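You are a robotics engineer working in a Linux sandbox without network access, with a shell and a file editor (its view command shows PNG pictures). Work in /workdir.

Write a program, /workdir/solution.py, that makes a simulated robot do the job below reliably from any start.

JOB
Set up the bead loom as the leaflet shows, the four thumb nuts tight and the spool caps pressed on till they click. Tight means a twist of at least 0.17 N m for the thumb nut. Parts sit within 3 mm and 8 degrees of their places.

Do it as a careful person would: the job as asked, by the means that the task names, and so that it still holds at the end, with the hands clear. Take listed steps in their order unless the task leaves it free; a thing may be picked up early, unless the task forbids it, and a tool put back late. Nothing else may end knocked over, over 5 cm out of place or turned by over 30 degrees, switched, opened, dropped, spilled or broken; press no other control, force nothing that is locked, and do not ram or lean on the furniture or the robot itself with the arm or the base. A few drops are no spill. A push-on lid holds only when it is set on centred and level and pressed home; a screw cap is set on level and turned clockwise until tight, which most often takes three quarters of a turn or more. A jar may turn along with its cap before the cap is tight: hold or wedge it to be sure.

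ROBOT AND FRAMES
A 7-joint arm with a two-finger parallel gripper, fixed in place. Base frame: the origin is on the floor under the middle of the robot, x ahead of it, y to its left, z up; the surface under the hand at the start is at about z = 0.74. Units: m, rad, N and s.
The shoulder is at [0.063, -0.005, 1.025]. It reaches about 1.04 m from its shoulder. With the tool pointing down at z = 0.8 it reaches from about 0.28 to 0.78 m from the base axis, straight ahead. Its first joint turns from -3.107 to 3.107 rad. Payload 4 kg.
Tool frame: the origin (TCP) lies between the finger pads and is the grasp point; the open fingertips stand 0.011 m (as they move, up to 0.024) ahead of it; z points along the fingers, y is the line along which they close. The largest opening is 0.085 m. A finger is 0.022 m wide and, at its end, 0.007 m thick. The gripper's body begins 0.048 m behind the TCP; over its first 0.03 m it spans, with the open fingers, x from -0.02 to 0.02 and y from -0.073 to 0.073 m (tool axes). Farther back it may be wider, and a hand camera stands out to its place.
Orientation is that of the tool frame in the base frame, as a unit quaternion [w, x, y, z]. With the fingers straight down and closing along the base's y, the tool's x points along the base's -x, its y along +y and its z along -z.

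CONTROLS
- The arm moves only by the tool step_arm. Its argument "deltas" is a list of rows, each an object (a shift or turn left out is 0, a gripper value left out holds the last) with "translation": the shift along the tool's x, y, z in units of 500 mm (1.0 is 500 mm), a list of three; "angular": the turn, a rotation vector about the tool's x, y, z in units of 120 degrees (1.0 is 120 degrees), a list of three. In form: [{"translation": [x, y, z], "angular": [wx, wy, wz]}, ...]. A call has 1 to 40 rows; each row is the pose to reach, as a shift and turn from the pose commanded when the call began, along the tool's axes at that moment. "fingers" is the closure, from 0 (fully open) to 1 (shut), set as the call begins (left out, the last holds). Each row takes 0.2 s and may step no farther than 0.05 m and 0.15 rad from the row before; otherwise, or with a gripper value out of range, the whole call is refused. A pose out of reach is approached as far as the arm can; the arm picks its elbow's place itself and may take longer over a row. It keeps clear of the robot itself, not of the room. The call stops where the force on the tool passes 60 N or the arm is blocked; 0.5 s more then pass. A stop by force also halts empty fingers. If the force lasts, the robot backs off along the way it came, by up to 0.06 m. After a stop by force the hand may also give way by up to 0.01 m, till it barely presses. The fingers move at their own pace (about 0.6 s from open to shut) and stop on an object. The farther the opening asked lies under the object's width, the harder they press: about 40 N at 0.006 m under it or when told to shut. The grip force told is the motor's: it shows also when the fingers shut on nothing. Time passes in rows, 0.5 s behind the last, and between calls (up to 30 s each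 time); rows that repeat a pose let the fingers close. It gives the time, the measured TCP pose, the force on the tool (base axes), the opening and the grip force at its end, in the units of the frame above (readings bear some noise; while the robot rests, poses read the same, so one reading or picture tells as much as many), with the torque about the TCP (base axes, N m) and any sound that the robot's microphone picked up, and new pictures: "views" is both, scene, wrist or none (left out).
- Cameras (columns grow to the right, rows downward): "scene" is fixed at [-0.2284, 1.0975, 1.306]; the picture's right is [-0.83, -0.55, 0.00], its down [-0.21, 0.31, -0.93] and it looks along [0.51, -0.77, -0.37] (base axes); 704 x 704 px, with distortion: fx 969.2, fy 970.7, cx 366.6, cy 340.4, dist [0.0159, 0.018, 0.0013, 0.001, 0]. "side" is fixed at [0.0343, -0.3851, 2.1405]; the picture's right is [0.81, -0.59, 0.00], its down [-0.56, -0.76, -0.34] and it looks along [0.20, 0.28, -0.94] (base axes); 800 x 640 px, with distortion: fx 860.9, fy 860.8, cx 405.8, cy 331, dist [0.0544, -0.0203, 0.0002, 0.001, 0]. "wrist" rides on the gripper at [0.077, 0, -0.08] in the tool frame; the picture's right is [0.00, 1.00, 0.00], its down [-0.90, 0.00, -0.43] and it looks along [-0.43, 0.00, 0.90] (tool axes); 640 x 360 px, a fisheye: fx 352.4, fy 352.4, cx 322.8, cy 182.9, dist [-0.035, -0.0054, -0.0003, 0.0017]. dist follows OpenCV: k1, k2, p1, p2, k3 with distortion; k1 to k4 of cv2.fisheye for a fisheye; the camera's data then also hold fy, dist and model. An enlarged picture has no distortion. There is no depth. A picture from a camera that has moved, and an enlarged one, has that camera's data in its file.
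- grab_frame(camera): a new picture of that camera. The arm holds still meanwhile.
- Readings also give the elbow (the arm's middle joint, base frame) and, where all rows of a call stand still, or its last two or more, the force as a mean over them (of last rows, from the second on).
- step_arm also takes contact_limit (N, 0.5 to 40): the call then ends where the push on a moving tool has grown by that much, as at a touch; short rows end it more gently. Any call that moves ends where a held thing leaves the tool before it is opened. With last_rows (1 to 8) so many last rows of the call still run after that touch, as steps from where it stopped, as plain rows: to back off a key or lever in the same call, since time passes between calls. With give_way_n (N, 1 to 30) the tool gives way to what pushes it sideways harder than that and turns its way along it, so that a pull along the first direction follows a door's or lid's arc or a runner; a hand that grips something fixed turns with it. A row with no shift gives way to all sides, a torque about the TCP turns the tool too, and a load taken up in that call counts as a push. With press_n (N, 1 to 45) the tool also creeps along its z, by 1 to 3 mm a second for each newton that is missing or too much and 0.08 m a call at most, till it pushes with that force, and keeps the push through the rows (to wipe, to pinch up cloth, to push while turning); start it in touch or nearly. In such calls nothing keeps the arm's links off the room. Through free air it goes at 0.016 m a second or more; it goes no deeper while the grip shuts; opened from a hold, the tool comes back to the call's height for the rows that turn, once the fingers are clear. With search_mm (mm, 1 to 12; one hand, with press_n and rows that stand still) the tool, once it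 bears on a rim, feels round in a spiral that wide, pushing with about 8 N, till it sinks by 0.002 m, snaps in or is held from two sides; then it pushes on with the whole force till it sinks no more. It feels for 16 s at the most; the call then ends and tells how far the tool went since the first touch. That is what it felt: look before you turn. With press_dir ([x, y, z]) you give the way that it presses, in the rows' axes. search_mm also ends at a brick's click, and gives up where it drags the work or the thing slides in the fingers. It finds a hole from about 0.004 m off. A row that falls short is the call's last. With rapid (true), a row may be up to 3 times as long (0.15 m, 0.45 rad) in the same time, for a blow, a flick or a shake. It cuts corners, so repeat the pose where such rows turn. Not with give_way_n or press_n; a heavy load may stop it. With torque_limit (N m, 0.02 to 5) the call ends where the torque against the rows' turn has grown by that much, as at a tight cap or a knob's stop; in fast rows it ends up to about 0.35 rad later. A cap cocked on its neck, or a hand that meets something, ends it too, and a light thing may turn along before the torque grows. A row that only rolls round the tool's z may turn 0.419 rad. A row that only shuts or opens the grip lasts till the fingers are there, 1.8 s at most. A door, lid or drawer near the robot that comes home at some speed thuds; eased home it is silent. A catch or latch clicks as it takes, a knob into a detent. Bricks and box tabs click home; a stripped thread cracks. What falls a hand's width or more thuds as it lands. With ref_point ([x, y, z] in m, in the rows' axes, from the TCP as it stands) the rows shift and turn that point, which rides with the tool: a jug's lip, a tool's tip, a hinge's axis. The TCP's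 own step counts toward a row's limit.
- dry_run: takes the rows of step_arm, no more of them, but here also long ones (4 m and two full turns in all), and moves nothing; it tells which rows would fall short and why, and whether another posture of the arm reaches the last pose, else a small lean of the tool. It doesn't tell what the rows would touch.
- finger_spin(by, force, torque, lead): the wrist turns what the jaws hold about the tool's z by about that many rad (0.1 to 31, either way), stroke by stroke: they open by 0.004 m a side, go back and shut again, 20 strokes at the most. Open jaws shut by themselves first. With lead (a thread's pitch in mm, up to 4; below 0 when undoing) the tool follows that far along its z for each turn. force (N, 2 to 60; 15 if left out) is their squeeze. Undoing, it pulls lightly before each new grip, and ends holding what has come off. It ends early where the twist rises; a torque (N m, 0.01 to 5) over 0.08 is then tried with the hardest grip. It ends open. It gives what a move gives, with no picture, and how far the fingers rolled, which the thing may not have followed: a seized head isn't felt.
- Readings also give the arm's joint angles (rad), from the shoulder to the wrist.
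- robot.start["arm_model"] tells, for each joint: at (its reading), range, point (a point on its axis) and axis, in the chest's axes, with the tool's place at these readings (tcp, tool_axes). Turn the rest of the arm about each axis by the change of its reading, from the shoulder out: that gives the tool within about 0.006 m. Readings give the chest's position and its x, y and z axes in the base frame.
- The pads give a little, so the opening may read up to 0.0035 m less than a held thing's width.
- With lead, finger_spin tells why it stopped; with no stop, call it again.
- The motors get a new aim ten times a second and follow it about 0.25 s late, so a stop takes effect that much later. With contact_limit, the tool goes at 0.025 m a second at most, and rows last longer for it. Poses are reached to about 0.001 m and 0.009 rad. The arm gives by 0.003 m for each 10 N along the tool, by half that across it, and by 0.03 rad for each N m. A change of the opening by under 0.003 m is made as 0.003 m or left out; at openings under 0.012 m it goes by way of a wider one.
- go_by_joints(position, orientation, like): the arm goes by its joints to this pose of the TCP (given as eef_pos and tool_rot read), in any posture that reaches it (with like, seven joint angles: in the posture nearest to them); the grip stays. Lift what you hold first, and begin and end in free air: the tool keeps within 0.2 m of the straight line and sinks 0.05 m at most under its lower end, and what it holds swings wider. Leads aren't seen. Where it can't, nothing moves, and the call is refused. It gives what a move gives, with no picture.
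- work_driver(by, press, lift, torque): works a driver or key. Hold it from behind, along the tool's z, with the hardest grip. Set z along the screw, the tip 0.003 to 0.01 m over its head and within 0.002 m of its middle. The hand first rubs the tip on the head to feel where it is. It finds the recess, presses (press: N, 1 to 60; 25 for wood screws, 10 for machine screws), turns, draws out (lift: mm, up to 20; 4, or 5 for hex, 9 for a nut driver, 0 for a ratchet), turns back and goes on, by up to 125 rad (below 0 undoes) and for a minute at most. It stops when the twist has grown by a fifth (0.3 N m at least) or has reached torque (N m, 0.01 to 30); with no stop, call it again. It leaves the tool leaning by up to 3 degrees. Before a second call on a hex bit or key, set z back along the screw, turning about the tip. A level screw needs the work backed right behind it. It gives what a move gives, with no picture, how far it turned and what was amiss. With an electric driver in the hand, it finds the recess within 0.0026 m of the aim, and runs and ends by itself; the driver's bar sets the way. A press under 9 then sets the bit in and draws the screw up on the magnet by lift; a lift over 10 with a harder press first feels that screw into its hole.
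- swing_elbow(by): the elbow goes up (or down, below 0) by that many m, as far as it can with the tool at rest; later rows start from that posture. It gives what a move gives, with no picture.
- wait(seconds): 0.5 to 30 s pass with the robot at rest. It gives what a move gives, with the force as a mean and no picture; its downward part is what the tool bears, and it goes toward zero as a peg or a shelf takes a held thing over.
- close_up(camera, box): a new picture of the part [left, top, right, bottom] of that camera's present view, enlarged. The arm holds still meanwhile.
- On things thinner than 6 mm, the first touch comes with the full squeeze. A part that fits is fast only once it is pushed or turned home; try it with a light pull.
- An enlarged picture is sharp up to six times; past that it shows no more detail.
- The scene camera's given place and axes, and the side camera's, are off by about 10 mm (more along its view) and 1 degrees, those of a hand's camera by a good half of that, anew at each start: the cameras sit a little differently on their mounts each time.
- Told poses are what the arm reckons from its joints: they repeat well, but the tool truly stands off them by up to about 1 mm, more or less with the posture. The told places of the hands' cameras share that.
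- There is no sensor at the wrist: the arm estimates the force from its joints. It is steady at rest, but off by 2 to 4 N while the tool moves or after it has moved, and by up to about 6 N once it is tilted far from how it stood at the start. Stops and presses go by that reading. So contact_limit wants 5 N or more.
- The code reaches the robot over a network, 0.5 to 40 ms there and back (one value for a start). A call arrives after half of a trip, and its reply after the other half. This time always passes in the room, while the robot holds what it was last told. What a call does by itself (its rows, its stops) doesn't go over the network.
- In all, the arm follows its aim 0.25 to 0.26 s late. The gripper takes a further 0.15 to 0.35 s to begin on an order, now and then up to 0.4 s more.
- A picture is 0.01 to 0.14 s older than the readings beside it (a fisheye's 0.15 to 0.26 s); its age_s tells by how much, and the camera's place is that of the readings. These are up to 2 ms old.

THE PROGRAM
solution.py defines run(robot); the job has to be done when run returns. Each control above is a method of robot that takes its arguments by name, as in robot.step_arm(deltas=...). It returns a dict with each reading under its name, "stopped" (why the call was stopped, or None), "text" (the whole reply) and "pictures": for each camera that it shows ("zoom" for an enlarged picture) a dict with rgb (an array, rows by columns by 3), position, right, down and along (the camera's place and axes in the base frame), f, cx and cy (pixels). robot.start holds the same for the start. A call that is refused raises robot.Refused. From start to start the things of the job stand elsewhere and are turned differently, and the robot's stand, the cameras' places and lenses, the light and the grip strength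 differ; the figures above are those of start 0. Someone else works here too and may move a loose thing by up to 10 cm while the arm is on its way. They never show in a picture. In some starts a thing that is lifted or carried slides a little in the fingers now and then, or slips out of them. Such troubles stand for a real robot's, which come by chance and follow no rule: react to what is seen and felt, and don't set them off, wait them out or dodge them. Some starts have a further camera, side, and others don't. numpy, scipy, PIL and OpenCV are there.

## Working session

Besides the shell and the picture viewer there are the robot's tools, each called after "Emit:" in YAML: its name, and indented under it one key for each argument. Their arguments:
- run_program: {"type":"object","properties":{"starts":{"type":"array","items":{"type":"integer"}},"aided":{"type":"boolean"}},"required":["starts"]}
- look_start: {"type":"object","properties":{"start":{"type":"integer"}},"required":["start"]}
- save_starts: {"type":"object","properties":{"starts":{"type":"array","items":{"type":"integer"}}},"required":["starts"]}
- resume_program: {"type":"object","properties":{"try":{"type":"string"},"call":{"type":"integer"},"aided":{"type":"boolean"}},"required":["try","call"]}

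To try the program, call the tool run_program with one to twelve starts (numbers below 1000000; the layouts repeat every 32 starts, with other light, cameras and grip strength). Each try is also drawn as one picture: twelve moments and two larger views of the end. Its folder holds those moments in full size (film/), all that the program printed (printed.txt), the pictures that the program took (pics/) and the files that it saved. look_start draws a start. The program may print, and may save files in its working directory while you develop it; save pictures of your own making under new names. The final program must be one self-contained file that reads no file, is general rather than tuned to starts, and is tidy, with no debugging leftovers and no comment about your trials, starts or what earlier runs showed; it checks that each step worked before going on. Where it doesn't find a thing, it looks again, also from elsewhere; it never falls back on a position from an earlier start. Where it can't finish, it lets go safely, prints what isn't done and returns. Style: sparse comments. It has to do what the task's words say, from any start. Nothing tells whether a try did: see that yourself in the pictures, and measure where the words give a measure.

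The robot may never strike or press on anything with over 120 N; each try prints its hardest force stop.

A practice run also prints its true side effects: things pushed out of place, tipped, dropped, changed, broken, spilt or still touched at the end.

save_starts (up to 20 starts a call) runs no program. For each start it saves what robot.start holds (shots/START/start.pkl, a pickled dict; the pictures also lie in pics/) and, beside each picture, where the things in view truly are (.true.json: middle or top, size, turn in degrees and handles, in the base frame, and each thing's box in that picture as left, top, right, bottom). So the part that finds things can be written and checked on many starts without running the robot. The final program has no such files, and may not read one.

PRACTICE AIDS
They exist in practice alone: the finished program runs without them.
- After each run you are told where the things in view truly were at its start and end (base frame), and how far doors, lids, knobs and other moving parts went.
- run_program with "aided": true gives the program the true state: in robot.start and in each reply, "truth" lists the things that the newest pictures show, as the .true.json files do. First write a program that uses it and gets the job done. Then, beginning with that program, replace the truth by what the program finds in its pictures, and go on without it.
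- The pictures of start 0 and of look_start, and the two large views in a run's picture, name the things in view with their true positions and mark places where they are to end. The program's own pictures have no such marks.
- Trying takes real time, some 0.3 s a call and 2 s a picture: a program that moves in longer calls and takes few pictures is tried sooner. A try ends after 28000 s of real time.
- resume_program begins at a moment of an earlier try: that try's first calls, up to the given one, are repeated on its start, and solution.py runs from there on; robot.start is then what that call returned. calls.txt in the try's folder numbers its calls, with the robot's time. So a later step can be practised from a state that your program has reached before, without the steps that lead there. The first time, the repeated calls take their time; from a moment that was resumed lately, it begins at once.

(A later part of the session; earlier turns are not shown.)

Emit:
run_program:
  starts: [133,148,155,159,131,135,137,142]

```text
start 133: the program ran to its end; ended at 2899 s after 1867 calls; force stops 0; side effects: none; picture: runs/048_start133/film.png
truly, at the start (base frame, m): loom bed middle [0.584, 0.144, 0.791], turned 87.0 degrees; loom cheek middle [0.693, 0.524, 0.779], turned -113.0 degrees; loom cheek middle [0.751, 0.272, 0.77], turned -41.0 degrees; loom cheek middle [0.613, 0.534, 0.779], turned 7.0 degrees; loom cheek middle [0.709, 0.418, 0.779], turned 139.0 degrees; warp roller middle [0.618, 0.44, 0.76], turned -179.0 degrees; spring bridge middle [0.749, -0.234, 0.757], turned -81.0 degrees; black thread spool middle [0.706, -0.283, 0.765], turned -117.0 degrees; teal seed bead tin middle [0.49, 0.372, 0.76], turned -48.0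 degrees; warp roller middle [0.564, 0.439, 0.76], turned -179.0 degrees; spring bridge middle [0.661, -0.185, 0.757], turned -180.0 degrees; white thread spool middle [0.537, -0.089, 0.765], turned 153.0 degrees; red seed bead tin middle [0.458, 0.442, 0.756], turned -62.0 degrees; thumb nut middle [0.602, -0.048, 0.748], turned -58.0 degrees; thumb nut middle [0.654, -0.065, 0.751], turned -19.0 degrees; thumb nut middle [0.604, -0.212, 0.757], turned 90.0 degrees
truly, at the end (base frame, m): loom bed middle [0.584, 0.144, 0.791], turned 87.0 degrees; loom cheek middle [0.629, 0.017, 0.789], turned -93.0 degrees; loom cheek middle [0.64, 0.267, 0.789], turned 87.0 degrees; loom cheek middle [0.54, 0.272, 0.789], turned 87.0 degrees; loom cheek middle [0.528, 0.022, 0.789], turned -93.0 degrees; warp roller middle [0.578, 0.007, 0.807], turned 87.0 degrees; spring bridge middle [0.579, 0.03, 0.827], turned -93.0 degrees; black thread spool middle [0.706, -0.283, 0.765], turned -117.0 degrees; teal seed bead tin middle [0.49, 0.372, 0.76], turned -48.0 degrees; warp roller middle [0.591, 0.281, 0.807], turned -93.0 degrees; spring bridge middle [0.612, 0.225, 0.772], turned -92.0 degrees; white thread spool middle [0.537, -0.089, 0.765], turned 153.0 degrees; red seed bead tin middle [0.457, 0.442, 0.756], turned -61.0 degrees; thumb nut middle [0.602, -0.048, 0.748], turned -58.0 degrees; thumb nut middle [0.654, -0.065, 0.751], turned -19.0 degrees; thumb nut middle [0.604, -0.212, 0.757], turned 90.0 degrees
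Looking again: the cheek slipped out of the fingers.
Looking again: the cheek slipped out of the fingers.
Looking again: the cheek slipped out of the fingers.
Looking again: the roller slipped out of the fingers.
Looking again: the bridge slipped out of the fingers.
Looking again: the bridge is not where it was.
Looking again: the bridge slipped out of the fingers.
Looking again: the bridge is not where it was.
Looking again: no bridge is in sight.
Looking again: the bridge slipped out of the fingers.
Looking again: the bridge slipped out of the fingers.
Looking again: the bridge is not where it was.
Looking again: the bridge is not where it was.
Looking again: the bridge is not where it was.
Looking again: the bridge is not where it was.
Looking again: the bridge is not where it was.
Looking again: the bridge is not where it was.
Looking again: the bridge is not where it was.
Looking again: the bridge is not where it was.
Looking again: the bridge is not where it was.
Looking again: the bridge is not where it was.
Looking again: the bridge is not where it was.
Not done: 1 x bridge, 4 x thumb nut, 1 x black spool, 1 x white spool, 2 x spool cap, 1 x teal tin, 1 x red tin.

start 148: the program ran to its end; ended at 2910 s after 1920 calls; force stops 0; side effects: none; picture: runs/048_start148/film.png
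truly, at the start (base frame, m): loom bed middle [0.459, 0.11, 0.791], turned -11.0 degrees; loom cheek middle [0.487, 0.491, 0.779], turned -81.0 degrees; loom cheek middle [0.644, 0.551, 0.77], turned 92.0 degrees; loom cheek middle [0.42, 0.525, 0.779], turned -180.0 degrees; loom cheek middle [0.542, 0.415, 0.779], turned 119.0 degrees; warp roller middle [0.435, 0.437, 0.76], turned -171.0 degrees; spring bridge middle [0.565, -0.185, 0.757], turned 180.0 degrees; black thread spool middle [0.399, -0.236, 0.765], turned -11.0 degrees; teal seed bead tin middle [0.329, 0.376, 0.76], turned 99.0 degrees; warp roller middle [0.381, 0.429, 0.76], turned -171.0 degrees; spring bridge middle [0.511, -0.185, 0.757], turned 180.0 degrees; white thread spool middle [0.405, -0.317, 0.753], turned 177.0 degrees; red seed bead tin middle [0.293, 0.501, 0.76], turned 140.0 degrees; thumb nut middle [0.461, -0.03, 0.748], turned 103.0 degrees; thumb nut middle [0.5, -0.082, 0.757], turned -52.0 degrees; thumb nut middle [0.454, -0.212, 0.757], turned 90.0 degrees
truly, at the end (base frame, m): loom bed middle [0.459, 0.11, 0.791], turned -11.0 degrees; loom cheek middle [0.327, 0.083, 0.789], turned 170.0 degrees; loom cheek middle [0.591, 0.136, 0.789], turned -10.0 degrees; loom cheek middle [0.345, 0.181, 0.789], turned 169.0 degrees; loom cheek middle [0.573, 0.038, 0.789], turned -11.0 degrees; warp roller middle [0.593, 0.085, 0.807], turned 169.0 degrees; spring bridge middle [0.573, 0.088, 0.827], turned -11.0 degrees; black thread spool middle [0.431, 0.157, 0.78], turned 48.0 degrees; teal seed bead tin middle [0.418, 0.081, 0.77], turned 57.0 degrees; warp roller middle [0.324, 0.135, 0.807], turned 169.0 degrees; spring bridge middle [0.346, 0.13, 0.827], turned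 -10.0 degrees; white thread spool middle [0.502, 0.144, 0.78], turned 142.0 degrees; red seed bead tin middle [0.488, 0.068, 0.77], turned 87.0 degrees; thumb nut middle [0.337, 0.082, 0.845], turned -45.0 degrees; thumb nut middle [0.581, 0.138, 0.845], turned 77.0 degrees; thumb nut middle [0.563, 0.04, 0.845], turned 127.0 degrees
Looking again: the cheek slipped out of the fingers.
Looking again: the cheek slipped out of the fingers.
Looking again: the cheek slipped out of the fingers.
Looking again: the cheek slipped out of the fingers.
Looking again: the cheek slipped out of the fingers.
Looking again: the thumb nut slipped out of the fingers.
Looking again: the thumb nut slipped out of the fingers.
Looking again: the thumb nut slipped out of the fingers.
Looking again: the thumb nut slipped out of the fingers.
Looking again: the white spool slipped out of the fingers.
Looking again: the white spool slipped out of the fingers.
Looking again: the white spool slipped out of the fingers.
Looking again: the white spool slipped out of the fingers.
The loom is set up.

start 155: the program ran to its end; ended at 3841 s after 2643 calls; force stops 0; side effects: none; picture: runs/048_start155/film.png
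truly, at the start (base frame, m): loom bed middle [0.554, 0.164, 0.791], turned -176.0 degrees; loom cheek middle [0.631, 0.465, 0.779], turned -35.0 degrees; loom cheek middle [0.829, 0.46, 0.77], turned 151.0 degrees; loom cheek middle [0.675, 0.526, 0.779], turned 46.0 degrees; loom cheek middle [0.679, 0.303, 0.77], turned 109.0 degrees; warp roller middle [0.547, 0.44, 0.76], turned -180.0 degrees; spring bridge middle [0.693, -0.253, 0.757], turned 136.0 degrees; black thread spool middle [0.41, -0.247, 0.765], turned 146.0 degrees; teal seed bead tin middle [0.39, 0.502, 0.757], turned 170.0 degrees; warp roller middle [0.493, 0.44, 0.76], turned -180.0 degrees; spring bridge middle [0.611, -0.185, 0.757], turned -180.0 degrees; white thread spool middle [0.469, -0.141, 0.765], turned -130.0 degrees; red seed bead tin middle [0.512, 0.534, 0.76], turned 179.0 degrees; thumb nut middle [0.597, -0.012, 0.748], turned -16.0 degrees; thumb nut middle [0.501, -0.227, 0.757], turned 84.0 degrees; thumb nut middle [0.617, -0.097, 0.757], turned 2.0 degrees
truly, at the end (base frame, m): loom bed middle [0.554, 0.164, 0.791], turned -177.0 degrees; loom cheek middle [0.433, 0.106, 0.789], turned -176.0 degrees; loom cheek middle [0.427, 0.206, 0.789], turned -176.0 degrees; loom cheek middle [0.676, 0.221, 0.789], turned 3.0 degrees; loom cheek middle [0.682, 0.122, 0.789], turned 3.0 degrees; warp roller middle [0.691, 0.171, 0.807], turned -177.0 degrees; spring bridge middle [0.67, 0.171, 0.827], turned -177.0 degrees; black thread spool middle [0.593, 0.124, 0.78], turned -158.0 degrees; teal seed bead tin middle [0.589, 0.203, 0.77], turned 14.0 degrees; warp roller middle [0.418, 0.156, 0.807], turned -177.0 degrees; spring bridge middle [0.44, 0.157, 0.827],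 turned 4.0 degrees; white thread spool middle [0.521, 0.12, 0.78], turned -98.0 degrees; red seed bead tin middle [0.516, 0.198, 0.77], turned 154.0 degrees; thumb nut middle [0.443, 0.107, 0.845], turned -59.0 degrees; thumb nut middle [0.666, 0.221, 0.845], turned 132.0 degrees; thumb nut middle [0.437, 0.207, 0.845], turned 41.0 degrees
Looking again: the cheek slipped out of the fingers.
Looking again: no cheek is in sight.
Looking again: no cheek is in sight.
Looking again: the cheek is not where it was.
Looking again: the cheek is not where it was.
Looking again: the cheek is not where it was.
Looking again: the cheek is not where it was.
Looking again: the cheek slipped out of the fingers.
Looking again: the bridge slipped out of the fingers.
Looking again: the thumb nut slipped out of the fingers.
Looking again: the thumb nut slipped out of the fingers.
Looking again: the thumb nut slipped out of the fingers.
Looking again: the thumb nut slipped out of the fingers.
Looking again: the thumb nut slipped out of the fingers.
Looking again: the thumb nut slipped out of the fingers.
Looking again: the thumb nut slipped out of the fingers.
Looking again: the thumb nut slipped out of the fingers.
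Looking again: the thumb nut slipped out of the fingers.
Looking again: the thumb nut slipped out of the fingers.
Looking again: the thumb nut slipped out of the fingers.
Looking again: the thumb nut slipped out of the fingers.
Looking again: the white spool slipped out of the fingers.
Looking again: the red tin slipped out of the fingers.
The loom is set up.

start 159: the program ran to its end; ended at 1894 s after 1307 calls; force stops 0; side effects: none; picture: runs/048_start159/film.png
truly, at the start (base frame, m): loom bed middle [0.391, 0.136, 0.791], turned 45.0 degrees; loom cheek middle [0.251, 0.554, 0.77], turned -143.0 degrees; loom cheek middle [0.515, 0.485, 0.779], turned 90.0 degrees; loom cheek middle [0.457, 0.395, 0.779], turned 90.0 degrees; loom cheek middle [0.543, 0.384, 0.779], turned 97.0 degrees; warp roller middle [0.397, 0.44, 0.76], turned -180.0 degrees; spring bridge middle [0.538, -0.167, 0.757], turned 28.0 degrees; black thread spool middle [0.254, -0.2, 0.765], turned -168.0 degrees; teal seed bead tin middle [0.465, 0.539, 0.76], turned 180.0 degrees; warp roller middle [0.343, 0.44, 0.76], turned -180.0 degrees; spring bridge middle [0.461, -0.185, 0.757], turned -180.0 degrees; white thread spool middle [0.308, -0.322, 0.753], turned 179.0 degrees; red seed bead tin middle [0.264, 0.428, 0.76], turned -39.0 degrees; thumb nut middle [0.399, -0.065, 0.748], turned -16.0 degrees; thumb nut middle [0.404, -0.157, 0.757], turned 90.0 degrees; thumb nut middle [0.404, -0.212, 0.757], turned 90.0 degrees
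truly, at the end (base frame, m): loom bed middle [0.391, 0.136, 0.791], turned 45.0 degrees; loom cheek middle [0.337, 0.013, 0.789], turned -135.0 degrees; loom cheek middle [0.266, 0.083, 0.789], turned -135.0 degrees; loom cheek middle [0.444, 0.259, 0.789], turned 45.0 degrees; loom cheek middle [0.515, 0.188, 0.789], turned 45.0 degrees; warp roller middle [0.293, 0.04, 0.807], turned 45.0 degrees; spring bridge middle [0.308, 0.055, 0.827], turned 45.0 degrees; black thread spool middle [0.336, 0.141, 0.78], turned -98.0 degrees; teal seed bead tin middle [0.391, 0.085, 0.77], turned 143.0 degrees; warp roller middle [0.488, 0.233, 0.807], turned 45.0 degrees; spring bridge middle [0.472, 0.218, 0.827], turned -135.0 degrees; white thread spool middle [0.386, 0.192, 0.78], turned 19.0 degrees; red seed bead tin middle [0.442, 0.135, 0.77], turned -81.0 degrees; thumb nut middle [0.274, 0.09, 0.845], turned 99.0 degrees; thumb nut middle [0.508, 0.182, 0.845], turned 91.0 degrees; thumb nut middle [0.345, 0.019, 0.845], turned 125.0 degrees
Looking again: the cheek slipped out of the fingers.
Looking again: no seat is in reach.
Looking again: the thumb nut slipped out of the fingers.
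Looking again: the thumb nut slipped out of the fingers.
Looking again: the white spool slipped out of the fingers.
Looking again: the white spool slipped out of the fingers.
Looking again: the spool cap slipped out of the fingers.
Looking again: the spool cap slipped out of the fingers.
The loom is set up.

start 131: the program ran to its end; ended at 2685 s after 1773 calls; force stops 0; side effects: loom nut on the floor; picture: runs/048_start131/film.png
truly, at the start (base frame, m): loom bed middle [0.481, 0.058, 0.791], turned -142.0 degrees; loom cheek middle [0.64, 0.539, 0.749], turned -1.0 degrees; loom cheek middle [0.745, 0.447, 0.77], turned 135.0 degrees; loom cheek middle [0.401, 0.34, 0.779], turned 112.0 degrees; loom cheek middle [0.673, 0.251, 0.77], turned -16.0 degrees; warp roller middle [0.538, 0.317, 0.76], turned -35.0 degrees; spring bridge middle [0.619, -0.235, 0.757], turned -177.0 degrees; black thread spool middle [0.366, -0.316, 0.765], turned -170.0 degrees; teal seed bead tin middle [0.557, 0.5, 0.757], turned 5.0 degrees; warp roller middle [0.443, 0.39, 0.76], turned -180.0 degrees; spring bridge middle [0.565, -0.238, 0.757], turned -177.0 degrees; white thread spool middle [0.552, -0.342, 0.765], turned -23.0 degrees; red seed bead tin middle [0.568, 0.435, 0.76], turned 141.0 degrees; thumb nut middle [0.504, -0.159, 0.757], turned 93.0 degrees; thumb nut middle [0.526, -0.214, 0.757], turned -67.0 degrees; thumb nut middle [0.51, -0.268, 0.757], turned 93.0 degrees
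truly, at the end (base frame, m): loom bed middle [0.48, 0.059, 0.791], turned -142.0 degrees; loom cheek middle [0.351, 0.021, 0.789], turned -142.0 degrees; loom cheek middle [0.414, -0.058, 0.789], turned -142.0 degrees; loom cheek middle [0.547, 0.175, 0.789], turned 38.0 degrees; loom cheek middle [0.61, 0.097, 0.789], turned 38.0 degrees; warp roller middle [0.373, -0.025, 0.807], turned -142.0 degrees; spring bridge middle [0.389, -0.012, 0.827], turned -142.0 degrees; black thread spool middle [0.366, -0.316, 0.765], turned -170.0 degrees; teal seed bead tin middle [0.557, 0.5, 0.757], turned 5.0 degrees; warp roller middle [0.587, 0.144, 0.807], turned 38.0 degrees; spring bridge middle [0.571, 0.129, 0.827], turned -142.0 degrees; white thread spool middle [0.552, -0.342, 0.765], turned -23.0 degrees; red seed bead tin middle [0.568, 0.435, 0.76], turned 141.0 degrees; thumb nut middle [0.54, 0.169, 0.845], turned 133.0 degrees; thumb nut middle [0.602, 0.09, 0.845], turned -27.0 degrees; thumb nut middle [0.24, -0.607, 0.008], turned 108.0 degrees
Looking again: the cheek slipped out of the fingers.
Looking again: the cheek slipped out of the fingers.
Looking again: the cheek slipped out of the fingers.
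Looking again: the roller slipped out of the fingers.
Looking again: the thumb nut slipped out of the fingers.
Looking again: the thumb nut is not where it was.
Looking again: no thumb nut is in sight.
Looking again: no thumb nut is in sight.
Looking again: no thumb nut is in sight.
Looking again: the thumb nut is not where it was.
Looking again: the thumb nut is not where it was.
Looking again: the thumb nut is not where it was.
Looking again: no thumb nut is in sight.
Looking again: the thumb nut is not where it was.
Looking again: no thumb nut is in sight.
Looking again: no thumb nut is in sight.
Looking again: the thumb nut is not where it was.
Looking again: the thumb nut is not where it was.
Looking again: the thumb nut is not where it was.
Looking again: the thumb nut is not where it was.
Looking again: the thumb nut is not where it was.
Not done: 1 x thumb nut, 1 x black spool, 1 x white spool, 2 x spool cap, 1 x teal tin, 1 x red tin.

start 135: the program ran to its end; ended at 2839 s after 1882 calls; force stops 0; side effects: none; picture: runs/048_start135/film.png
truly, at the start (base frame, m): loom bed middle [0.508, 0.076, 0.791], turned 41.0 degrees; loom cheek middle [0.572, 0.45, 0.779], turned 16.0 degrees; loom cheek middle [0.729, 0.45, 0.77], turned 13.0 degrees; loom cheek middle [0.557, 0.345, 0.779], turned 90.0 degrees; loom cheek middle [0.68, 0.291, 0.748], turned -90.0 degrees; warp roller middle [0.497, 0.39, 0.76], turned 180.0 degrees; spring bridge middle [0.639, -0.263, 0.757], turned 33.0 degrees; black thread spool middle [0.316, -0.24, 0.753], turned -84.0 degrees; teal seed bead tin middle [0.357, 0.379, 0.76], turned -160.0 degrees; warp roller middle [0.443, 0.39, 0.76], turned 180.0 degrees; spring bridge middle [0.561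, -0.235, 0.757], turned -180.0 degrees; white thread spool middle [0.393, -0.15, 0.765], turned 114.0 degrees; red seed bead tin middle [0.391, 0.477, 0.76], turned -81.0 degrees; thumb nut middle [0.483, -0.159, 0.757], turned 139.0 degrees; thumb nut middle [0.504, -0.207, 0.757], turned 90.0 degrees; thumb nut middle [0.544, -0.134, 0.757], turned 5.0 degrees
truly, at the end (base frame, m): loom bed middle [0.509, 0.075, 0.791], turned 41.0 degrees; loom cheek middle [0.636, 0.119, 0.789], turned 41.0 degrees; loom cheek middle [0.381, 0.031, 0.789], turned -139.0 degrees; loom cheek middle [0.57, 0.195, 0.789], turned 41.0 degrees; loom cheek middle [0.447, -0.045, 0.789], turned -139.0 degrees; warp roller middle [0.404, -0.014, 0.807], turned 41.0 degrees; spring bridge middle [0.595, 0.151, 0.827], turned -139.0 degrees; black thread spool middle [0.454, 0.084, 0.78], turned -55.0 degrees; teal seed bead tin middle [0.505, 0.025, 0.77], turned 153.0 degrees; warp roller middle [0.613, 0.166, 0.807], turned -139.0 degrees; spring bridge middle [0.423, 0.0, 0.827], turned -139.0 degrees; white thread spool middle [0.509, 0.13, 0.78], turned 159.0 degrees; red seed bead tin middle [0.56, 0.072, 0.77], turned -131.0 degrees; thumb nut middle [0.563, 0.188, 0.845], turned 173.0 degrees; thumb nut middle [0.389, 0.038, 0.845], turned 124.0 degrees; thumb nut middle [0.628, 0.113, 0.845], turned 41.0 degrees
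Looking again: the cheek slipped out of the fingers.
Looking again: the cheek slipped out of the fingers.
Looking again: the cheek slipped out of the fingers.
Looking again: the cheek slipped out of the fingers.
Looking again: the cheek slipped out of the fingers.
Looking again: the roller slipped out of the fingers.
Looking again: the roller slipped out of the fingers.
Looking again: the roller slipped out of the fingers.
Looking again: the bridge slipped out of the fingers.
Looking again: the bridge slipped out of the fingers.
Looking again: the thumb nut slipped out of the fingers.
Looking again: the thumb nut slipped out of the fingers.
Looking again: the spool cap slipped out of the fingers.
The loom is set up.

start 137: the program ran to its end; ended at 3309 s after 2156 calls; force stops 0; side effects: none; picture: runs/048_start137/film.png
truly, at the start (base frame, m): loom bed middle [0.508, 0.088, 0.791], turned 102.0 degrees; loom cheek middle [0.519, 0.502, 0.77], turned 6.0 degrees; loom cheek middle [0.583, 0.444, 0.779], turned -138.0 degrees; loom cheek middle [0.451, 0.477, 0.779], turned -176.0 degrees; loom cheek middle [0.632, 0.375, 0.779], turned 34.0 degrees; warp roller middle [0.497, 0.39, 0.76], turned -180.0 degrees; spring bridge middle [0.636, -0.301, 0.757], turned -50.0 degrees; black thread spool middle [0.361, -0.321, 0.765], turned 163.0 degrees; teal seed bead tin middle [0.366, 0.389, 0.76], turned -103.0 degrees; warp roller middle [0.443, 0.39, 0.76], turned -180.0 degrees; spring bridge middle [0.561, -0.235, 0.757], turned -180.0 degrees; white thread spool middle [0.318, -0.16, 0.753], turned -90.0 degrees; red seed bead tin middle [0.336, 0.28, 0.755], turned 129.0 degrees; thumb nut middle [0.498, -0.25, 0.757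], turned 97.0 degrees; thumb nut middle [0.547, -0.138, 0.757], turned 9.0 degrees; thumb nut middle [0.458, -0.196, 0.757], turned 4.0 degrees
truly, at the end (base frame, m): loom bed middle [0.508, 0.088, 0.791], turned 102.0 degrees; loom cheek middle [0.486, -0.045, 0.789], turned -78.0 degrees; loom cheek middle [0.531, 0.221, 0.789], turned 102.0 degrees; loom cheek middle [0.584, -0.023, 0.789], turned -77.0 degrees; loom cheek middle [0.432, 0.199, 0.789], turned 102.0 degrees; warp roller middle [0.538, -0.045, 0.807], turned 103.0 degrees; spring bridge middle [0.534, -0.024, 0.827], turned -77.0 degrees; black thread spool middle [0.475, 0.043, 0.78], turned -176.0 degrees; teal seed bead tin middle [0.551, 0.06, 0.77], turned 169.0 degrees; warp roller middle [0.479, 0.221, 0.807], turned 102.0 degrees; spring bridge middle [0.484, 0.201, 0.827], turned -78.0 degrees; white thread spool middle [0.46, 0.113, 0.78], turned 41.0 degrees; red seed bead tin middle [0.536, 0.131, 0.77], turned 164.0 degrees; thumb nut middle [0.582, -0.014, 0.845], turned 127.0 degrees; thumb nut middle [0.484, -0.035, 0.845], turned -122.0 degrees; thumb nut middle [0.435, 0.189, 0.845], turned 59.0 degrees
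Looking again: the cheek slipped out of the fingers.
Looking again: the cheek slipped out of the fingers.
Looking again: the cheek slipped out of the fingers.
Looking again: the cheek slipped out of the fingers.
Looking again: the cheek slipped out of the fingers.
Looking again: the cheek slipped out of the fingers.
Looking again: the cheek slipped out of the fingers.
Looking again: no free way.
Looking again: the cheek slipped out of the fingers.
Looking again: the roller slipped out of the fingers.
Looking again: the bridge slipped out of the fingers.
Looking again: the thumb nut slipped out of the fingers.
Looking again: the thumb nut slipped out of the fingers.
Looking again: the thumb nut slipped out of the fingers.
The loom is set up.

start 142: the program ran to its end; ended at 2001 s after 1304 calls; force stops 0; side effects: none; picture: runs/048_start142/film.png
truly, at the start (base frame, m): loom bed middle [0.463, 0.082, 0.791], turned -138.0 degrees; loom cheek middle [0.528, 0.464, 0.779], turned 110.0 degrees; loom cheek middle [0.644, 0.42, 0.748], turned -90.0 degrees; loom cheek middle [0.507, 0.341, 0.779], turned 90.0 degrees; loom cheek middle [0.697, 0.364, 0.77], turned 77.0 degrees; warp roller middle [0.447, 0.386, 0.76], turned -180.0 degrees; spring bridge middle [0.598, -0.257, 0.757], turned 84.0 degrees; black thread spool middle [0.318, -0.33, 0.765], turned 145.0 degrees; teal seed bead tin middle [0.335, 0.398, 0.76], turned -81.0 degrees; warp roller middle [0.393, 0.386, 0.76], turned -180.0 degrees; spring bridge middle [0.511, -0.235, 0.757], turned -180.0 degrees; white thread spool middle [0.354, -0.131, 0.765], turned 29.0 degrees; red seed bead tin middle [0.349, 0.497, 0.756], turned -119.0 degrees; thumb nut middle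 [0.454, -0.152, 0.757], turned 90.0 degrees; thumb nut middle [0.507, -0.131, 0.757], turned 143.0 degrees; thumb nut middle [0.454, -0.262, 0.757], turned 90.0 degrees
truly, at the end (base frame, m): loom bed middle [0.463, 0.082, 0.791], turned -138.0 degrees; loom cheek middle [0.524, 0.202, 0.789], turned 41.0 degrees; loom cheek middle [0.403, -0.039, 0.789], turned -138.0 degrees; loom cheek middle [0.59, 0.127, 0.789], turned 42.0 degrees; loom cheek middle [0.336, 0.036, 0.789], turned -138.0 degrees; warp roller middle [0.566, 0.173, 0.807], turned 41.0 degrees; spring bridge middle [0.378, 0.005, 0.827], turned 42.0 degrees; black thread spool middle [0.318, -0.33, 0.765], turned 145.0 degrees; teal seed bead tin middle [0.334, 0.398, 0.76], turned -81.0 degrees; warp roller middle [0.361, -0.01, 0.807], turned 42.0 degrees; spring bridge middle [0.548, 0.078, 0.772], turned -145.0 degrees; white thread spool middle [0.354, -0.131, 0.765], turned 29.0 degrees; red seed bead tin middle [0.349, 0.497, 0.756], turned -119.0 degrees; thumb nut middle [0.454, -0.152, 0.757], turned 90.0 degrees; thumb nut middle [0.507, -0.131, 0.757], turned 143.0 degrees; thumb nut middle [0.454, -0.262, 0.757], turned 90.0 degrees
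Looking again: the roller slipped out of the fingers.
Looking again: the bridge slipped out of the fingers.
Looking again: the bridge is not where it was.
Looking again: the bridge is not where it was.
Looking again: the bridge is not where it was.
Looking again: the bridge is not where it was.
Looking again: the bridge is not where it was.
Looking again: the bridge is not where it was.
Looking again: the bridge is not where it was.
Looking again: the bridge is not where it was.
Looking again: the bridge is not where it was.
Looking again: the bridge is not where it was.
Looking again: the bridge is not where it was.
Looking again: the bridge is not where it was.
Looking again: the bridge is not where it was.
Looking again: the bridge is not where it was.
Not done: 1 x bridge, 4 x thumb nut, 1 x black spool, 1 x white spool, 2 x spool cap, 1 x teal tin, 1 x red tin.
```

```bash
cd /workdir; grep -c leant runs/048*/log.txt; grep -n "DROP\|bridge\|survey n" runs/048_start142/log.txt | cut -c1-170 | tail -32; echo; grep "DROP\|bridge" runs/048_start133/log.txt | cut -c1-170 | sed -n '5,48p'
```

```text
runs/048_start131/log.txt:0
runs/048_start133/log.txt:0
runs/048_start135/log.txt:0
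runs/048_start137/log.txt:0
runs/048_start142/log.txt:0
runs/048_start148/log.txt:0
runs/048_start155/log.txt:0
runs/048_start159/log.txt:0
181:1005 1524 HUNT bridge 36 0.47 (548.7 75.8 769.4) tilt 1 sup 0.71
182:1005 1524 survey n 11 fix (0.1 0.8 1.9)(0.6 0.5 -0.1) bed (463.6 80.1 741.1) wall -0.638
183:1005 1524 unconfirmed bridge 0.00
184:1005 1524 HUNT bridge 0 0.71 None
185:1005 1524 XX inspect Trouble('the bridge is not where it was')
187:1064 1613 unconfirmed bridge 0.19
188:1064 1613 HUNT bridge 36 0.41 (548.8 76.0 769.0) tilt 1 sup 0.69
189:1064 1613 survey n 11 fix (0.1 0.8 1.9)(0.6 0.5 -0.1) bed (463.6 80.1 741.2) wall -0.638
190:1064 1613 unconfirmed bridge 0.00
191:1064 1613 HUNT bridge 0 0.69 None
192:1064 1613 XX inspect Trouble('the bridge is not where it was')
194:1123 1701 unconfirmed bridge 0.17
195:1123 1701 HUNT bridge 36 None (548.8 76.0 769.0) tilt 1 sup 0.73
196:1123 1701 survey n 11 fix (0.1 0.8 1.9)(0.6 0.5 -0.1) bed (463.5 80.0 741.0) wall -0.638
197:1123 1701 unconfirmed bridge 0.00
198:1123 1701 HUNT bridge 0 0.73 None
199:1123 1701 XX inspect Trouble('the bridge is not where it was')
201:1182 1789 unconfirmed bridge 0.17
202:1182 1789 HUNT bridge 36 None (548.8 75.8 769.0) tilt 1 sup 0.70
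203:1182 1789 survey n 11 fix (0.1 0.8 1.9)(0.6 0.5 -0.1) bed (463.5 80.0 741.1) wall -0.638
204:1182 1789 unconfirmed bridge 0.00
205:1182 1789 HUNT bridge 0 0.70 None
206:1182 1789 XX inspect Trouble('the bridge is not where it was')
208:1242 1879 unconfirmed bridge 0.22
209:1242 1879 HUNT bridge 36 0.46 (548.6 75.8 769.5) tilt 1 sup 0.68
210:1242 1879 survey n 11 fix (0.1 0.8 1.9)(0.6 0.5 -0.1) bed (463.5 80.0 741.0) wall -0.638
211:1242 1879 unconfirmed bridge 0.00
212:1242 1879 HUNT bridge 0 0.68 None
213:1242 1879 XX inspect Trouble('the bridge is not where it was')
215:1301 1968 unconfirmed bridge 0.18
216:1301 1968 HUNT bridge 36 0.44 (548.9 75.8 768.8) tilt 1 sup 0.69
217:1301 1968 survey n 11 fix (0.1 0.8 1.9)(0.6 0.5 -0.1) bed (463.5 79.8 741.1) wall -0.638

703 1121 XX DROP bridge 25 28 (625.3 -2.5 866.9)
705 1124 XX watch_hold Trouble('the bridge slipped out of the fingers')
769 1190 unconfirmed bridge 0.17
769 1190 unconfirmed bridge 0.22
769 1190 HUNT bridge 36 None (508.5 67.8 744.7) tilt 91 sup 0.72
769 1190 unconfirmed bridge 0.00
769 1190 HUNT bridge 0 0.72 None
769 1190 XX inspect Trouble('the bridge is not where it was')
827 1276 unconfirmed bridge 0.18
827 1276 unconfirmed bridge 0.21
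827 1276 HUNT bridge 36 None None
832 1313 inspect bridge (748.8 -233.5 755.8) tilt 0 moved (-0.1 0.2 1.5) sup 0.83 
843 1342 XX DROP bridge 63 73 (600.4 -386.2 782.8)
845 1346 XX watch_hold Trouble('the bridge slipped out of the fingers')
909 1414 unconfirmed bridge 0.19
909 1414 unconfirmed bridge 0.22
909 1414 HUNT bridge 36 None (520.0 272.3 744.0) tilt 6 sup 0.67
909 1414 unconfirmed bridge 0.00
909 1414 HUNT bridge 0 0.67 None
909 1414 XX inspect Trouble('the bridge is not where it was')
969 1504 unconfirmed bridge 0.18
969 1504 unconfirmed bridge 0.21
969 1504 HUNT bridge 36 None None
974 1541 inspect bridge (600.2 -389.1 746.6) tilt 0 moved (0.0 0.2 1.2) sup 0.78 
998 1575 confirm bridge sup 0.76 col -0.00
998 1575 inspect bridge (579.2 30.1 825.6) tilt 1 moved (-0.3 -0.3 -0.6) sup 0.76 SEAT (0.5 -0.3 -0.5) True
998 1575 -- done bridge 6
998 1575 -- done bridge 7
998 1575 XX advance Trouble('no bridge is in sight')
1061 1638 unconfirmed bridge 0.23
1061 1638 HUNT bridge 36 None (587.2 -2.4 825.4) tilt 1 sup 0.73
1065 1672 inspect bridge (587.4 -2.8 825.4) tilt 1 moved (0.1 -0.4 -0.0) sup 0.81 SEAT (-31.8 -10.1 -0.5) False
1072 1686 -- done bridge 7
1076 1690 inspect bridge (587.4 -2.5 825.9) tilt 0 moved (0.0 0.3 0.5) sup 0.82 SEAT (-32.1 -10.1 0.0) False
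1085 1705 XX DROP bridge 20 30 (691.5 -259.8 804.9)
1087 1709 XX watch_hold Trouble('the bridge slipped out of the fingers')
1149 1774 unconfirmed bridge 0.20
1154 1804 inspect bridge (640.0 -291.4 758.9) tilt 86 moved (-0.0 -0.3 0.9) sup 0.72 
1168 1832 -- done bridge 7
1174 1845 inspect bridge (564.7 -409.4 802.1) tilt 90 moved (0.1 0.3 1.0) sup 0.70 
1189 1883 -- done bridge 7
1193 1888 inspect bridge (566.8 -399.3 745.8) tilt 0 moved (0.3 -0.4 -1.3) sup 0.85 
1202 1911 XX DROP bridge 33 36 (631.0 217.8 844.3)
1204 1914 XX watch_hold Trouble('the bridge slipped out of the fingers')
```

```bash
cd /workdir; sed -n '/def bearing/,$p' src/35_scene.py; cat src/37_hunt.py
```

```text
    def bearing(self):
        """The heights that parts rest on."""
        heights = self.floor.copy()
        stamp(heights, apply(self.bed, BED_SHAPE.hulls[0]), BED_TOP * MM)
        return heights

    def colour_merit(self, patches, rots, places, views):
        """For many poses, the area (m^2) of the patches whose colours the pictures bear out."""
        points = patches[:, :3] @ rots.swapaxes(1, 2) + places[:, None]
        colours, merit = patches[:, 7].astype(int), np.zeros(len(rots))
        for view in views:
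            facing = (unit(view.pose[:3, 3] - places)[:, None] @ rots)[:, 0] @ patches[:, 3:6].T
            which, patch = np.nonzero(facing > 0)
            pixels = view.project(points[which, patch])
            u, v = np.clip(pixels + 0.5, 0, view.size - 1).astype(np.intp).T
            evidence = self.evidence[view.ground[v, u], view.bins[v, u], colours[patch]] * view.inside(pixels)
            merit += np.bincount(which, evidence * facing[which, patch] * patches[patch, 6], len(rots))
        return merit / len(views)

    def best_pose(self, shape, rots, places, views, bearing):
        if bearing is not None:
            rims = shape.rims @ rots.swapaxes(1, 2) + places[:, None] * [1, 1, 0]
            places[:, 2] = TABLE + (bearing[cells_of(rims)] - rims[..., 2]).max(1)
        merits = self.colour_merit(shape.patches, rots, places, views)
        return merits.max(), frame(places[merits.argmax()], rots[merits.argmax()])

    def guesses(self, kind, near, views):
        """For each attitude, the best pose by colour: level, and also leaning where the ground is uneven."""
        shape, bearing = kind.shape, self.bearing()
        shifts = np.array([(x, y, 0) for x in (-5, 0, 5) for y in (-5, 0, 5)]) * MM
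        for attitude in kind.attitudes:
            yaws = [0] if kind.turned and abs(attitude[2, 2]) > 0.99 else np.arange(0, np.pi, 15 * DEG)
            rots = np.repeat([turn(EZ * yaw) @ attitude for yaw in yaws], len(shifts), 0)
            merit, pose = self.best_pose(shape, rots, near + np.tile(shifts, (len(yaws), 1)), views, bearing)
            for lean in (0, min(14 * DEG, 5 * MM / shape.radius)):
                under = cells_of(apply(pose, shape.rims) + 0.6 * shifts[:, None])
                if merit < -0.1 * shape.radius ** 2 or (lean and not np.ptp(bearing[under] + self.cloth[under])):
                    break
                for scatter in (1.0, 1.0, 0.8, 0.6, 0.5, 0.4, 0.3, 0.2) if lean else (1.0, 0.6, 0.4):
                    noise = self.random.normal(size=(40, 6)) * scatter * (np.arange(40) > 0)[:, None]
                    rots = Rotation.from_rotvec(noise[:, 3:] * [lean, lean, 6 * DEG]).as_matrix() @ pose[:3, :3]
                    floor = None if lean and scatter < 0.7 else bearing
                    merit, pose = self.best_pose(shape, rots, pose[:3, 3] + noise[:, :3] * 2.5 * MM, views, floor)
                yield merit, pose, not lean

    def weighed(self, kind, pose, views, others):
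        thing = Thing(kind, pose)
        thing.support, length = edge_support(kind.shape, pose, views, others)
        thing.colours = self.colour_merit(kind.shape.face, pose[None, :3, :3], pose[None, :3, 3], views)[0]
        thing.edges = (thing.support - 0.4) * length / len(views)
        thing.merit = thing.colours + 6 * MM * thing.edges
        return thing

    def refined(self, kind, pose, level, views, others):
        prior = looseness([4 * MM, 4 * MM, 0.5 * MM], [0.005, 0.005, 0.2]) if level else looseness(3 * MM, 0.2)
        rough = fit(kind.shape, pose, views, [3, 2.5, 2, 1.5], prior, others)
        for flip in kind.flips:
            yield self.weighed(kind, fit(kind.shape, rough @ flip, views, [1.5, 1, 0.7, 0.5], prior, others, pose @ flip), views, others)

    def vetted(self, thing, views):
        """The thing, or None where its twin of another colour explains the pictures better."""
        if thing is None or thing.kind not in TWINS:
            return thing
        views = views_of(thing.place, views, len(views))
        own, twin = (self.colour_merit(kind.shape.face, thing.pose[None, :3, :3], thing.place[None], views)[0]
                     for kind in (thing.kind, TWINS[thing.kind]))
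        return thing if own >= twin else None

    def recognise(self, kind, near, views, others, hint=None):
        """The thing of that kind that best explains the pictures near a place, or None."""
        close = views_of(near, views)
        if not close:
            return None
        guesses = list(self.guesses(kind, near, close))
        least = 0.6 * max([0.0] + [merit for merit, _, _ in guesses])
        starts = [(pose, level) for merit, pose, level in guesses if merit > least] + [(hint, False)] * (hint is not None)
        return self.vetted(best_of(thing for pose, level in starts for thing in self.refined(kind, pose, level, close, others)), views)

    def confirm(self, kind, poses, views, others):
        """The thing of that kind that lies at one of the poses, perhaps turned over, or None."""
        close, prior, things = views_of(poses[0][:3, 3], views), looseness(2 * MM, 0.05), []
        for pose, flip in itertools.product(poses if close else [], kind.flips):
            pose = fit(kind.shape, pose @ flip, close, [2, 1.5, 1, 0.7, 0.5, 0.4], prior, others)
            things.append(self.weighed(kind, pose, close, others))
        things = [thing for thing in things if thing.support > LEAST_SUPPORT]
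        return self.vetted(max(things, key=lambda thing: thing.merit, default=None), views)

    def missing(self, kind):
        return kind.count - sum(thing.kind is kind for thing in self.things)

    def seeds(self, kind, views, count):
        for z, length, width in kind.prints:
            colours = overhead(views, z, lambda view: self.evidence[view.ground, view.bins, kind.colour].clip(0))
            pattern = [(*about(length + 12, width + 12), -0.4), (*about(length, width), 1)]
            matches = search_map(colours, pattern, np.arange(0, np.pi, np.pi if length == width else 12 * DEG))
            for seed, match in peaks(*matches, count, min(kind.shape.radius + 5 * MM, 35 * MM), max(0.02, 0.2 * matches[0].max())):
                yield seed[:3, 3] + min(z, 20) * MM * EZ

    def candidates(self, kind, views, without=None):
        for near in self.seeds(kind, views, self.missing(kind) + 1):
            thing = self.recognise(kind, near, views, self.solids(near, without))
            if thing:
                yield thing

    def find_parts(self, views):
        """Takes the best explanations first, till each kind has its number."""
        for kinds in (LARGE_KINDS, LARGE_KINDS, SMALL_KINDS, SMALL_KINDS, KINDS):
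            kinds = [kind for kind in kinds if self.missing(kind)]
            if kinds:
                self.read(views, self.things)
                candidates = [thing for kind in kinds for thing in self.candidates(kind, views)]
                for thing in sorted(candidates, key=lambda thing: -thing.merit):
                    if self.missing(thing.kind) and not any(overlap(thing, other) for other in self.things):
                        self.loose.append(thing)


def views_of(place, views, most=6):
    views = [view for view in views if view.inside(view.project(place), 8)]
    views = [view for view in views if not view.hidden(place[None], []).any()]
    return sorted(views, key=lambda view: norm(view.pose[:3, 3] - place) / view.f)[:most]


def plausible(thing):
    colours = thing.colours / thing.shape.radius ** 2
    return (thing.support > 0.4 and colours > 0.08) or (thing.support > 0.55 and colours > -0.1)


def best_of(things):
    thing = max(things, key=lambda thing: thing.merit, default=None)
    return thing if thing and plausible(thing) else None


def gap_between(a, b):
    return norm(apply(a.pose, a.shape.rims)[:, None] - apply(b.pose, b.shape.rims)).min()


def overlap(a, b):
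    if norm(a.place - b.place) > a.shape.radius + b.shape.radius:
        return False
    for one, other in ((a, b), (b, a)):
        inner = apply(inv(other.pose) @ one.pose, 0.8 * one.shape.patches[:, :3])
        if other.shape.holds(inner).mean() > 0.08:
            return True
    return False


# ---------------------------------------------------------------- finding a fallen part by its edges

WAYS, MARGIN = 8, 160
NEARBY = np.array(list(itertools.product(np.arange(-27, 28, 3), np.arange(-27, 28, 3), np.arange(-18, 70, 5)))) * MM


def way_of(directions):
    return np.rint(np.arctan2(directions[..., 1], directions[..., 0]) * WAYS / np.pi).astype(int) % WAYS


def slopes(image, blur):
    image = cv2.GaussianBlur(image, (0, 0), blur)
    return np.stack([cv2.Sobel(image, cv2.CV_32F, *order) / 8 for order in ((1, 0), (0, 1))], -1)


def strange_edges(view, solids):
    """For each pixel on a sharp edge that no known thing explains, the way that the edge runs; else -1."""
    channels = cv2.LUT(view.rgb, EDGE_LOGS) @ EDGE_CHANNELS
    fine, coarse = (slopes(channels, blur) for blur in (1.1, 3.0))
    sharpness = (norm(fine) - 1.15 * norm(coarse)).max(-1).clip(0)
    across = unit(np.take_along_axis(fine, norm(fine).argmax(-1)[..., None, None], 2)[:, :, 0])
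    dx, dy = (np.int16(across[..., k] * sharpness * 4000) for k in (0, 1))
    edges = cv2.Canny(dx, dy, 24, 48, L2gradient=True) * (view.ground > UNSEEN)
    for shape, pose in solids:
        match = match_edges(view, shape, pose, MM, [solid for solid in solids if solid[1] is not pose])
        for pixel, normal in zip(match['pixels'], match['normals']) if match else []:
            half = normal[::-1] * [1, -1] * shape.step * MM / match['pixel'] / 2
            cv2.line(edges, *(np.rint(pixel + side * half).astype(int).tolist() for side in (-1, 1)), 0, 4)
    return np.where(edges > 0, way_of(across[..., ::-1] * [1, -1]), -1).astype(np.int8)


def nearness(view, ways, reach):
    """For each way and each second pixel, how near (in a byte) an edge of that way lies. Hidden places get a little."""
    maps = []
    for way in range(WAYS):
        exact, loose = (cv2.distanceTransform(np.uint8(~edges), cv2.DIST_L2, 3)[::2, ::2] / reach
                        for edges in (ways == way, (ways >= 0) & ((ways - way + 1) % WAYS < 3)))
        maps.append(np.where(view.ground[::2, ::2] > UNSEEN, 0.4 * np.exp(-0.5 * exact ** 2) + 0.6 * np.exp(-0.5 * loose ** 2), 0.25))
    maps = np.array(maps) - 0.4 * np.mean(maps, 0) + 0.1
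    return np.pad(np.uint8(np.clip(200 * maps, 0, 255)), [(0, 0)] + [(MARGIN, MARGIN)] * 2, constant_values=50)


def tumbles(kind, random):
    """Random attitudes: those that the kind can rest in, level or leaning."""
    count = 350 if kind.turned else 1200
    rests = random.choice([attitude @ flip[:3, :3] for attitude in kind.attitudes for flip in kind.flips], count)
    leans = random.normal(size=(count, 3)) * [1, 1, 0] * random.choice([0, 10 * DEG, 25 * DEG, 25 * DEG], (count, 1))
    return turns(leans, np.ones(count)) @ turns(EZ, random.uniform(0, 2 * np.pi, count)) @ rests


def rough_poses(kind, near, edges, random):
    """Poses round a place, the likeliest first."""
    shape, places, tables = kind.shape, near + NEARBY, {}
    for view, ways in edges.items():
        table = nearness(view, ways, 2.2 * MM * view.f / norm(view.pose[:3, 3] - near))
        tables[view] = table, np.rint((view.project(places) - view.project(near)) / 2).astype(np.int32) @ np.int32([1, table.shape[2]])
    found = []
    for rot in tumbles(kind, random):
        pose, merits = frame(near, rot), 0
        for view, (table, shifts) in tables.items():
            points, tangents, weights, _ = shape.outline(apply(inv(pose), view.pose[:3, 3]))
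            some = np.searchsorted(np.cumsum(weights), spread(0, weights.sum(), weights.sum() / 36))
            pixels, ahead = (view.project(apply(pose, points[some] + step * tangents[some])) for step in (0, MM))
            columns, rows = np.rint(pixels / 2 + MARGIN).astype(int).T
            index = np.ravel_multi_index((way_of(ahead - pixels), rows, columns), table.shape, mode='clip').astype(np.int32)
            merits = merits + table.take(index[:, None] + shifts, mode='clip').sum(0, dtype=np.int32)
        found.append((merits.max(), frame(places[merits.argmax()], rot)))
    return [pose for _, pose in sorted(found, key=lambda pair: -pair[0])]


def hunt(scene, kind, views, without=None):
    """A part of that kind in any attitude, also where it has the colour of the ground; or None."""
    known = [thing for thing in scene.things if thing is not without]
    scene.read(views, known)
    edges = {view: strange_edges(view, scene.solids(without=without)) for view in views}
    density = overhead(views, 30, lambda view: cv2.blur(np.float32((edges[view] >= 0) & (view.ground != RIM)), (9, 9)), 6)
    width, _, length = np.sort(kind.shape.high - kind.shape.low) / MM
    matches = search_map(np.sqrt(density * (scene.cloth == 0)), [(*about(length, width + 8), 1)], np.arange(0, np.pi, 12 * DEG))
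    found = []
    for seed, _ in peaks(*matches, 8, 0.035, 0.3 * matches[0].max()):
        near = seed[:3, 3] + 25 * MM * EZ
        close, others = views_of(near, views, 8), scene.solids(near, without)
        if len(close) < 2:
            continue
        poses = rough_poses(kind, near, {view: edges[view] for view in close}, scene.random)[:16]
        poses = [fit(kind.shape, pose, close, [4, 3, 2, 1.5, 1], looseness(5 * MM, 0.3), others) for pose in poses]
        things = sorted((scene.weighed(kind, pose, close, others) for pose in poses), key=lambda thing: -thing.support)
        found += [better for thing in things[:3] for better in scene.refined(kind, thing.pose, False, close, others)
                  if better.support > LEAST_SUPPORT and scene.vetted(better, views) and not any(overlap(better, other) for other in known)]
        if any(thing.support > GOOD_SUPPORT for thing in found):
            break
    return max(found, key=lambda thing: thing.merit, default=None)


def hunt_parts(scene, views):
    """Hunts for the parts that were found without much support, and for those that are missing."""
    for k, thing in enumerate(scene.loose):
        rival = thing.support < FAIR_SUPPORT and hunt(scene, thing.kind, views, thing)
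        if rival and rival.support > thing.support + 0.08:
            scene.loose[k] = rival
    for kind in KINDS:
        while scene.missing(kind) and (thing := hunt(scene, kind, views)):
            scene.loose.append(thing)
```

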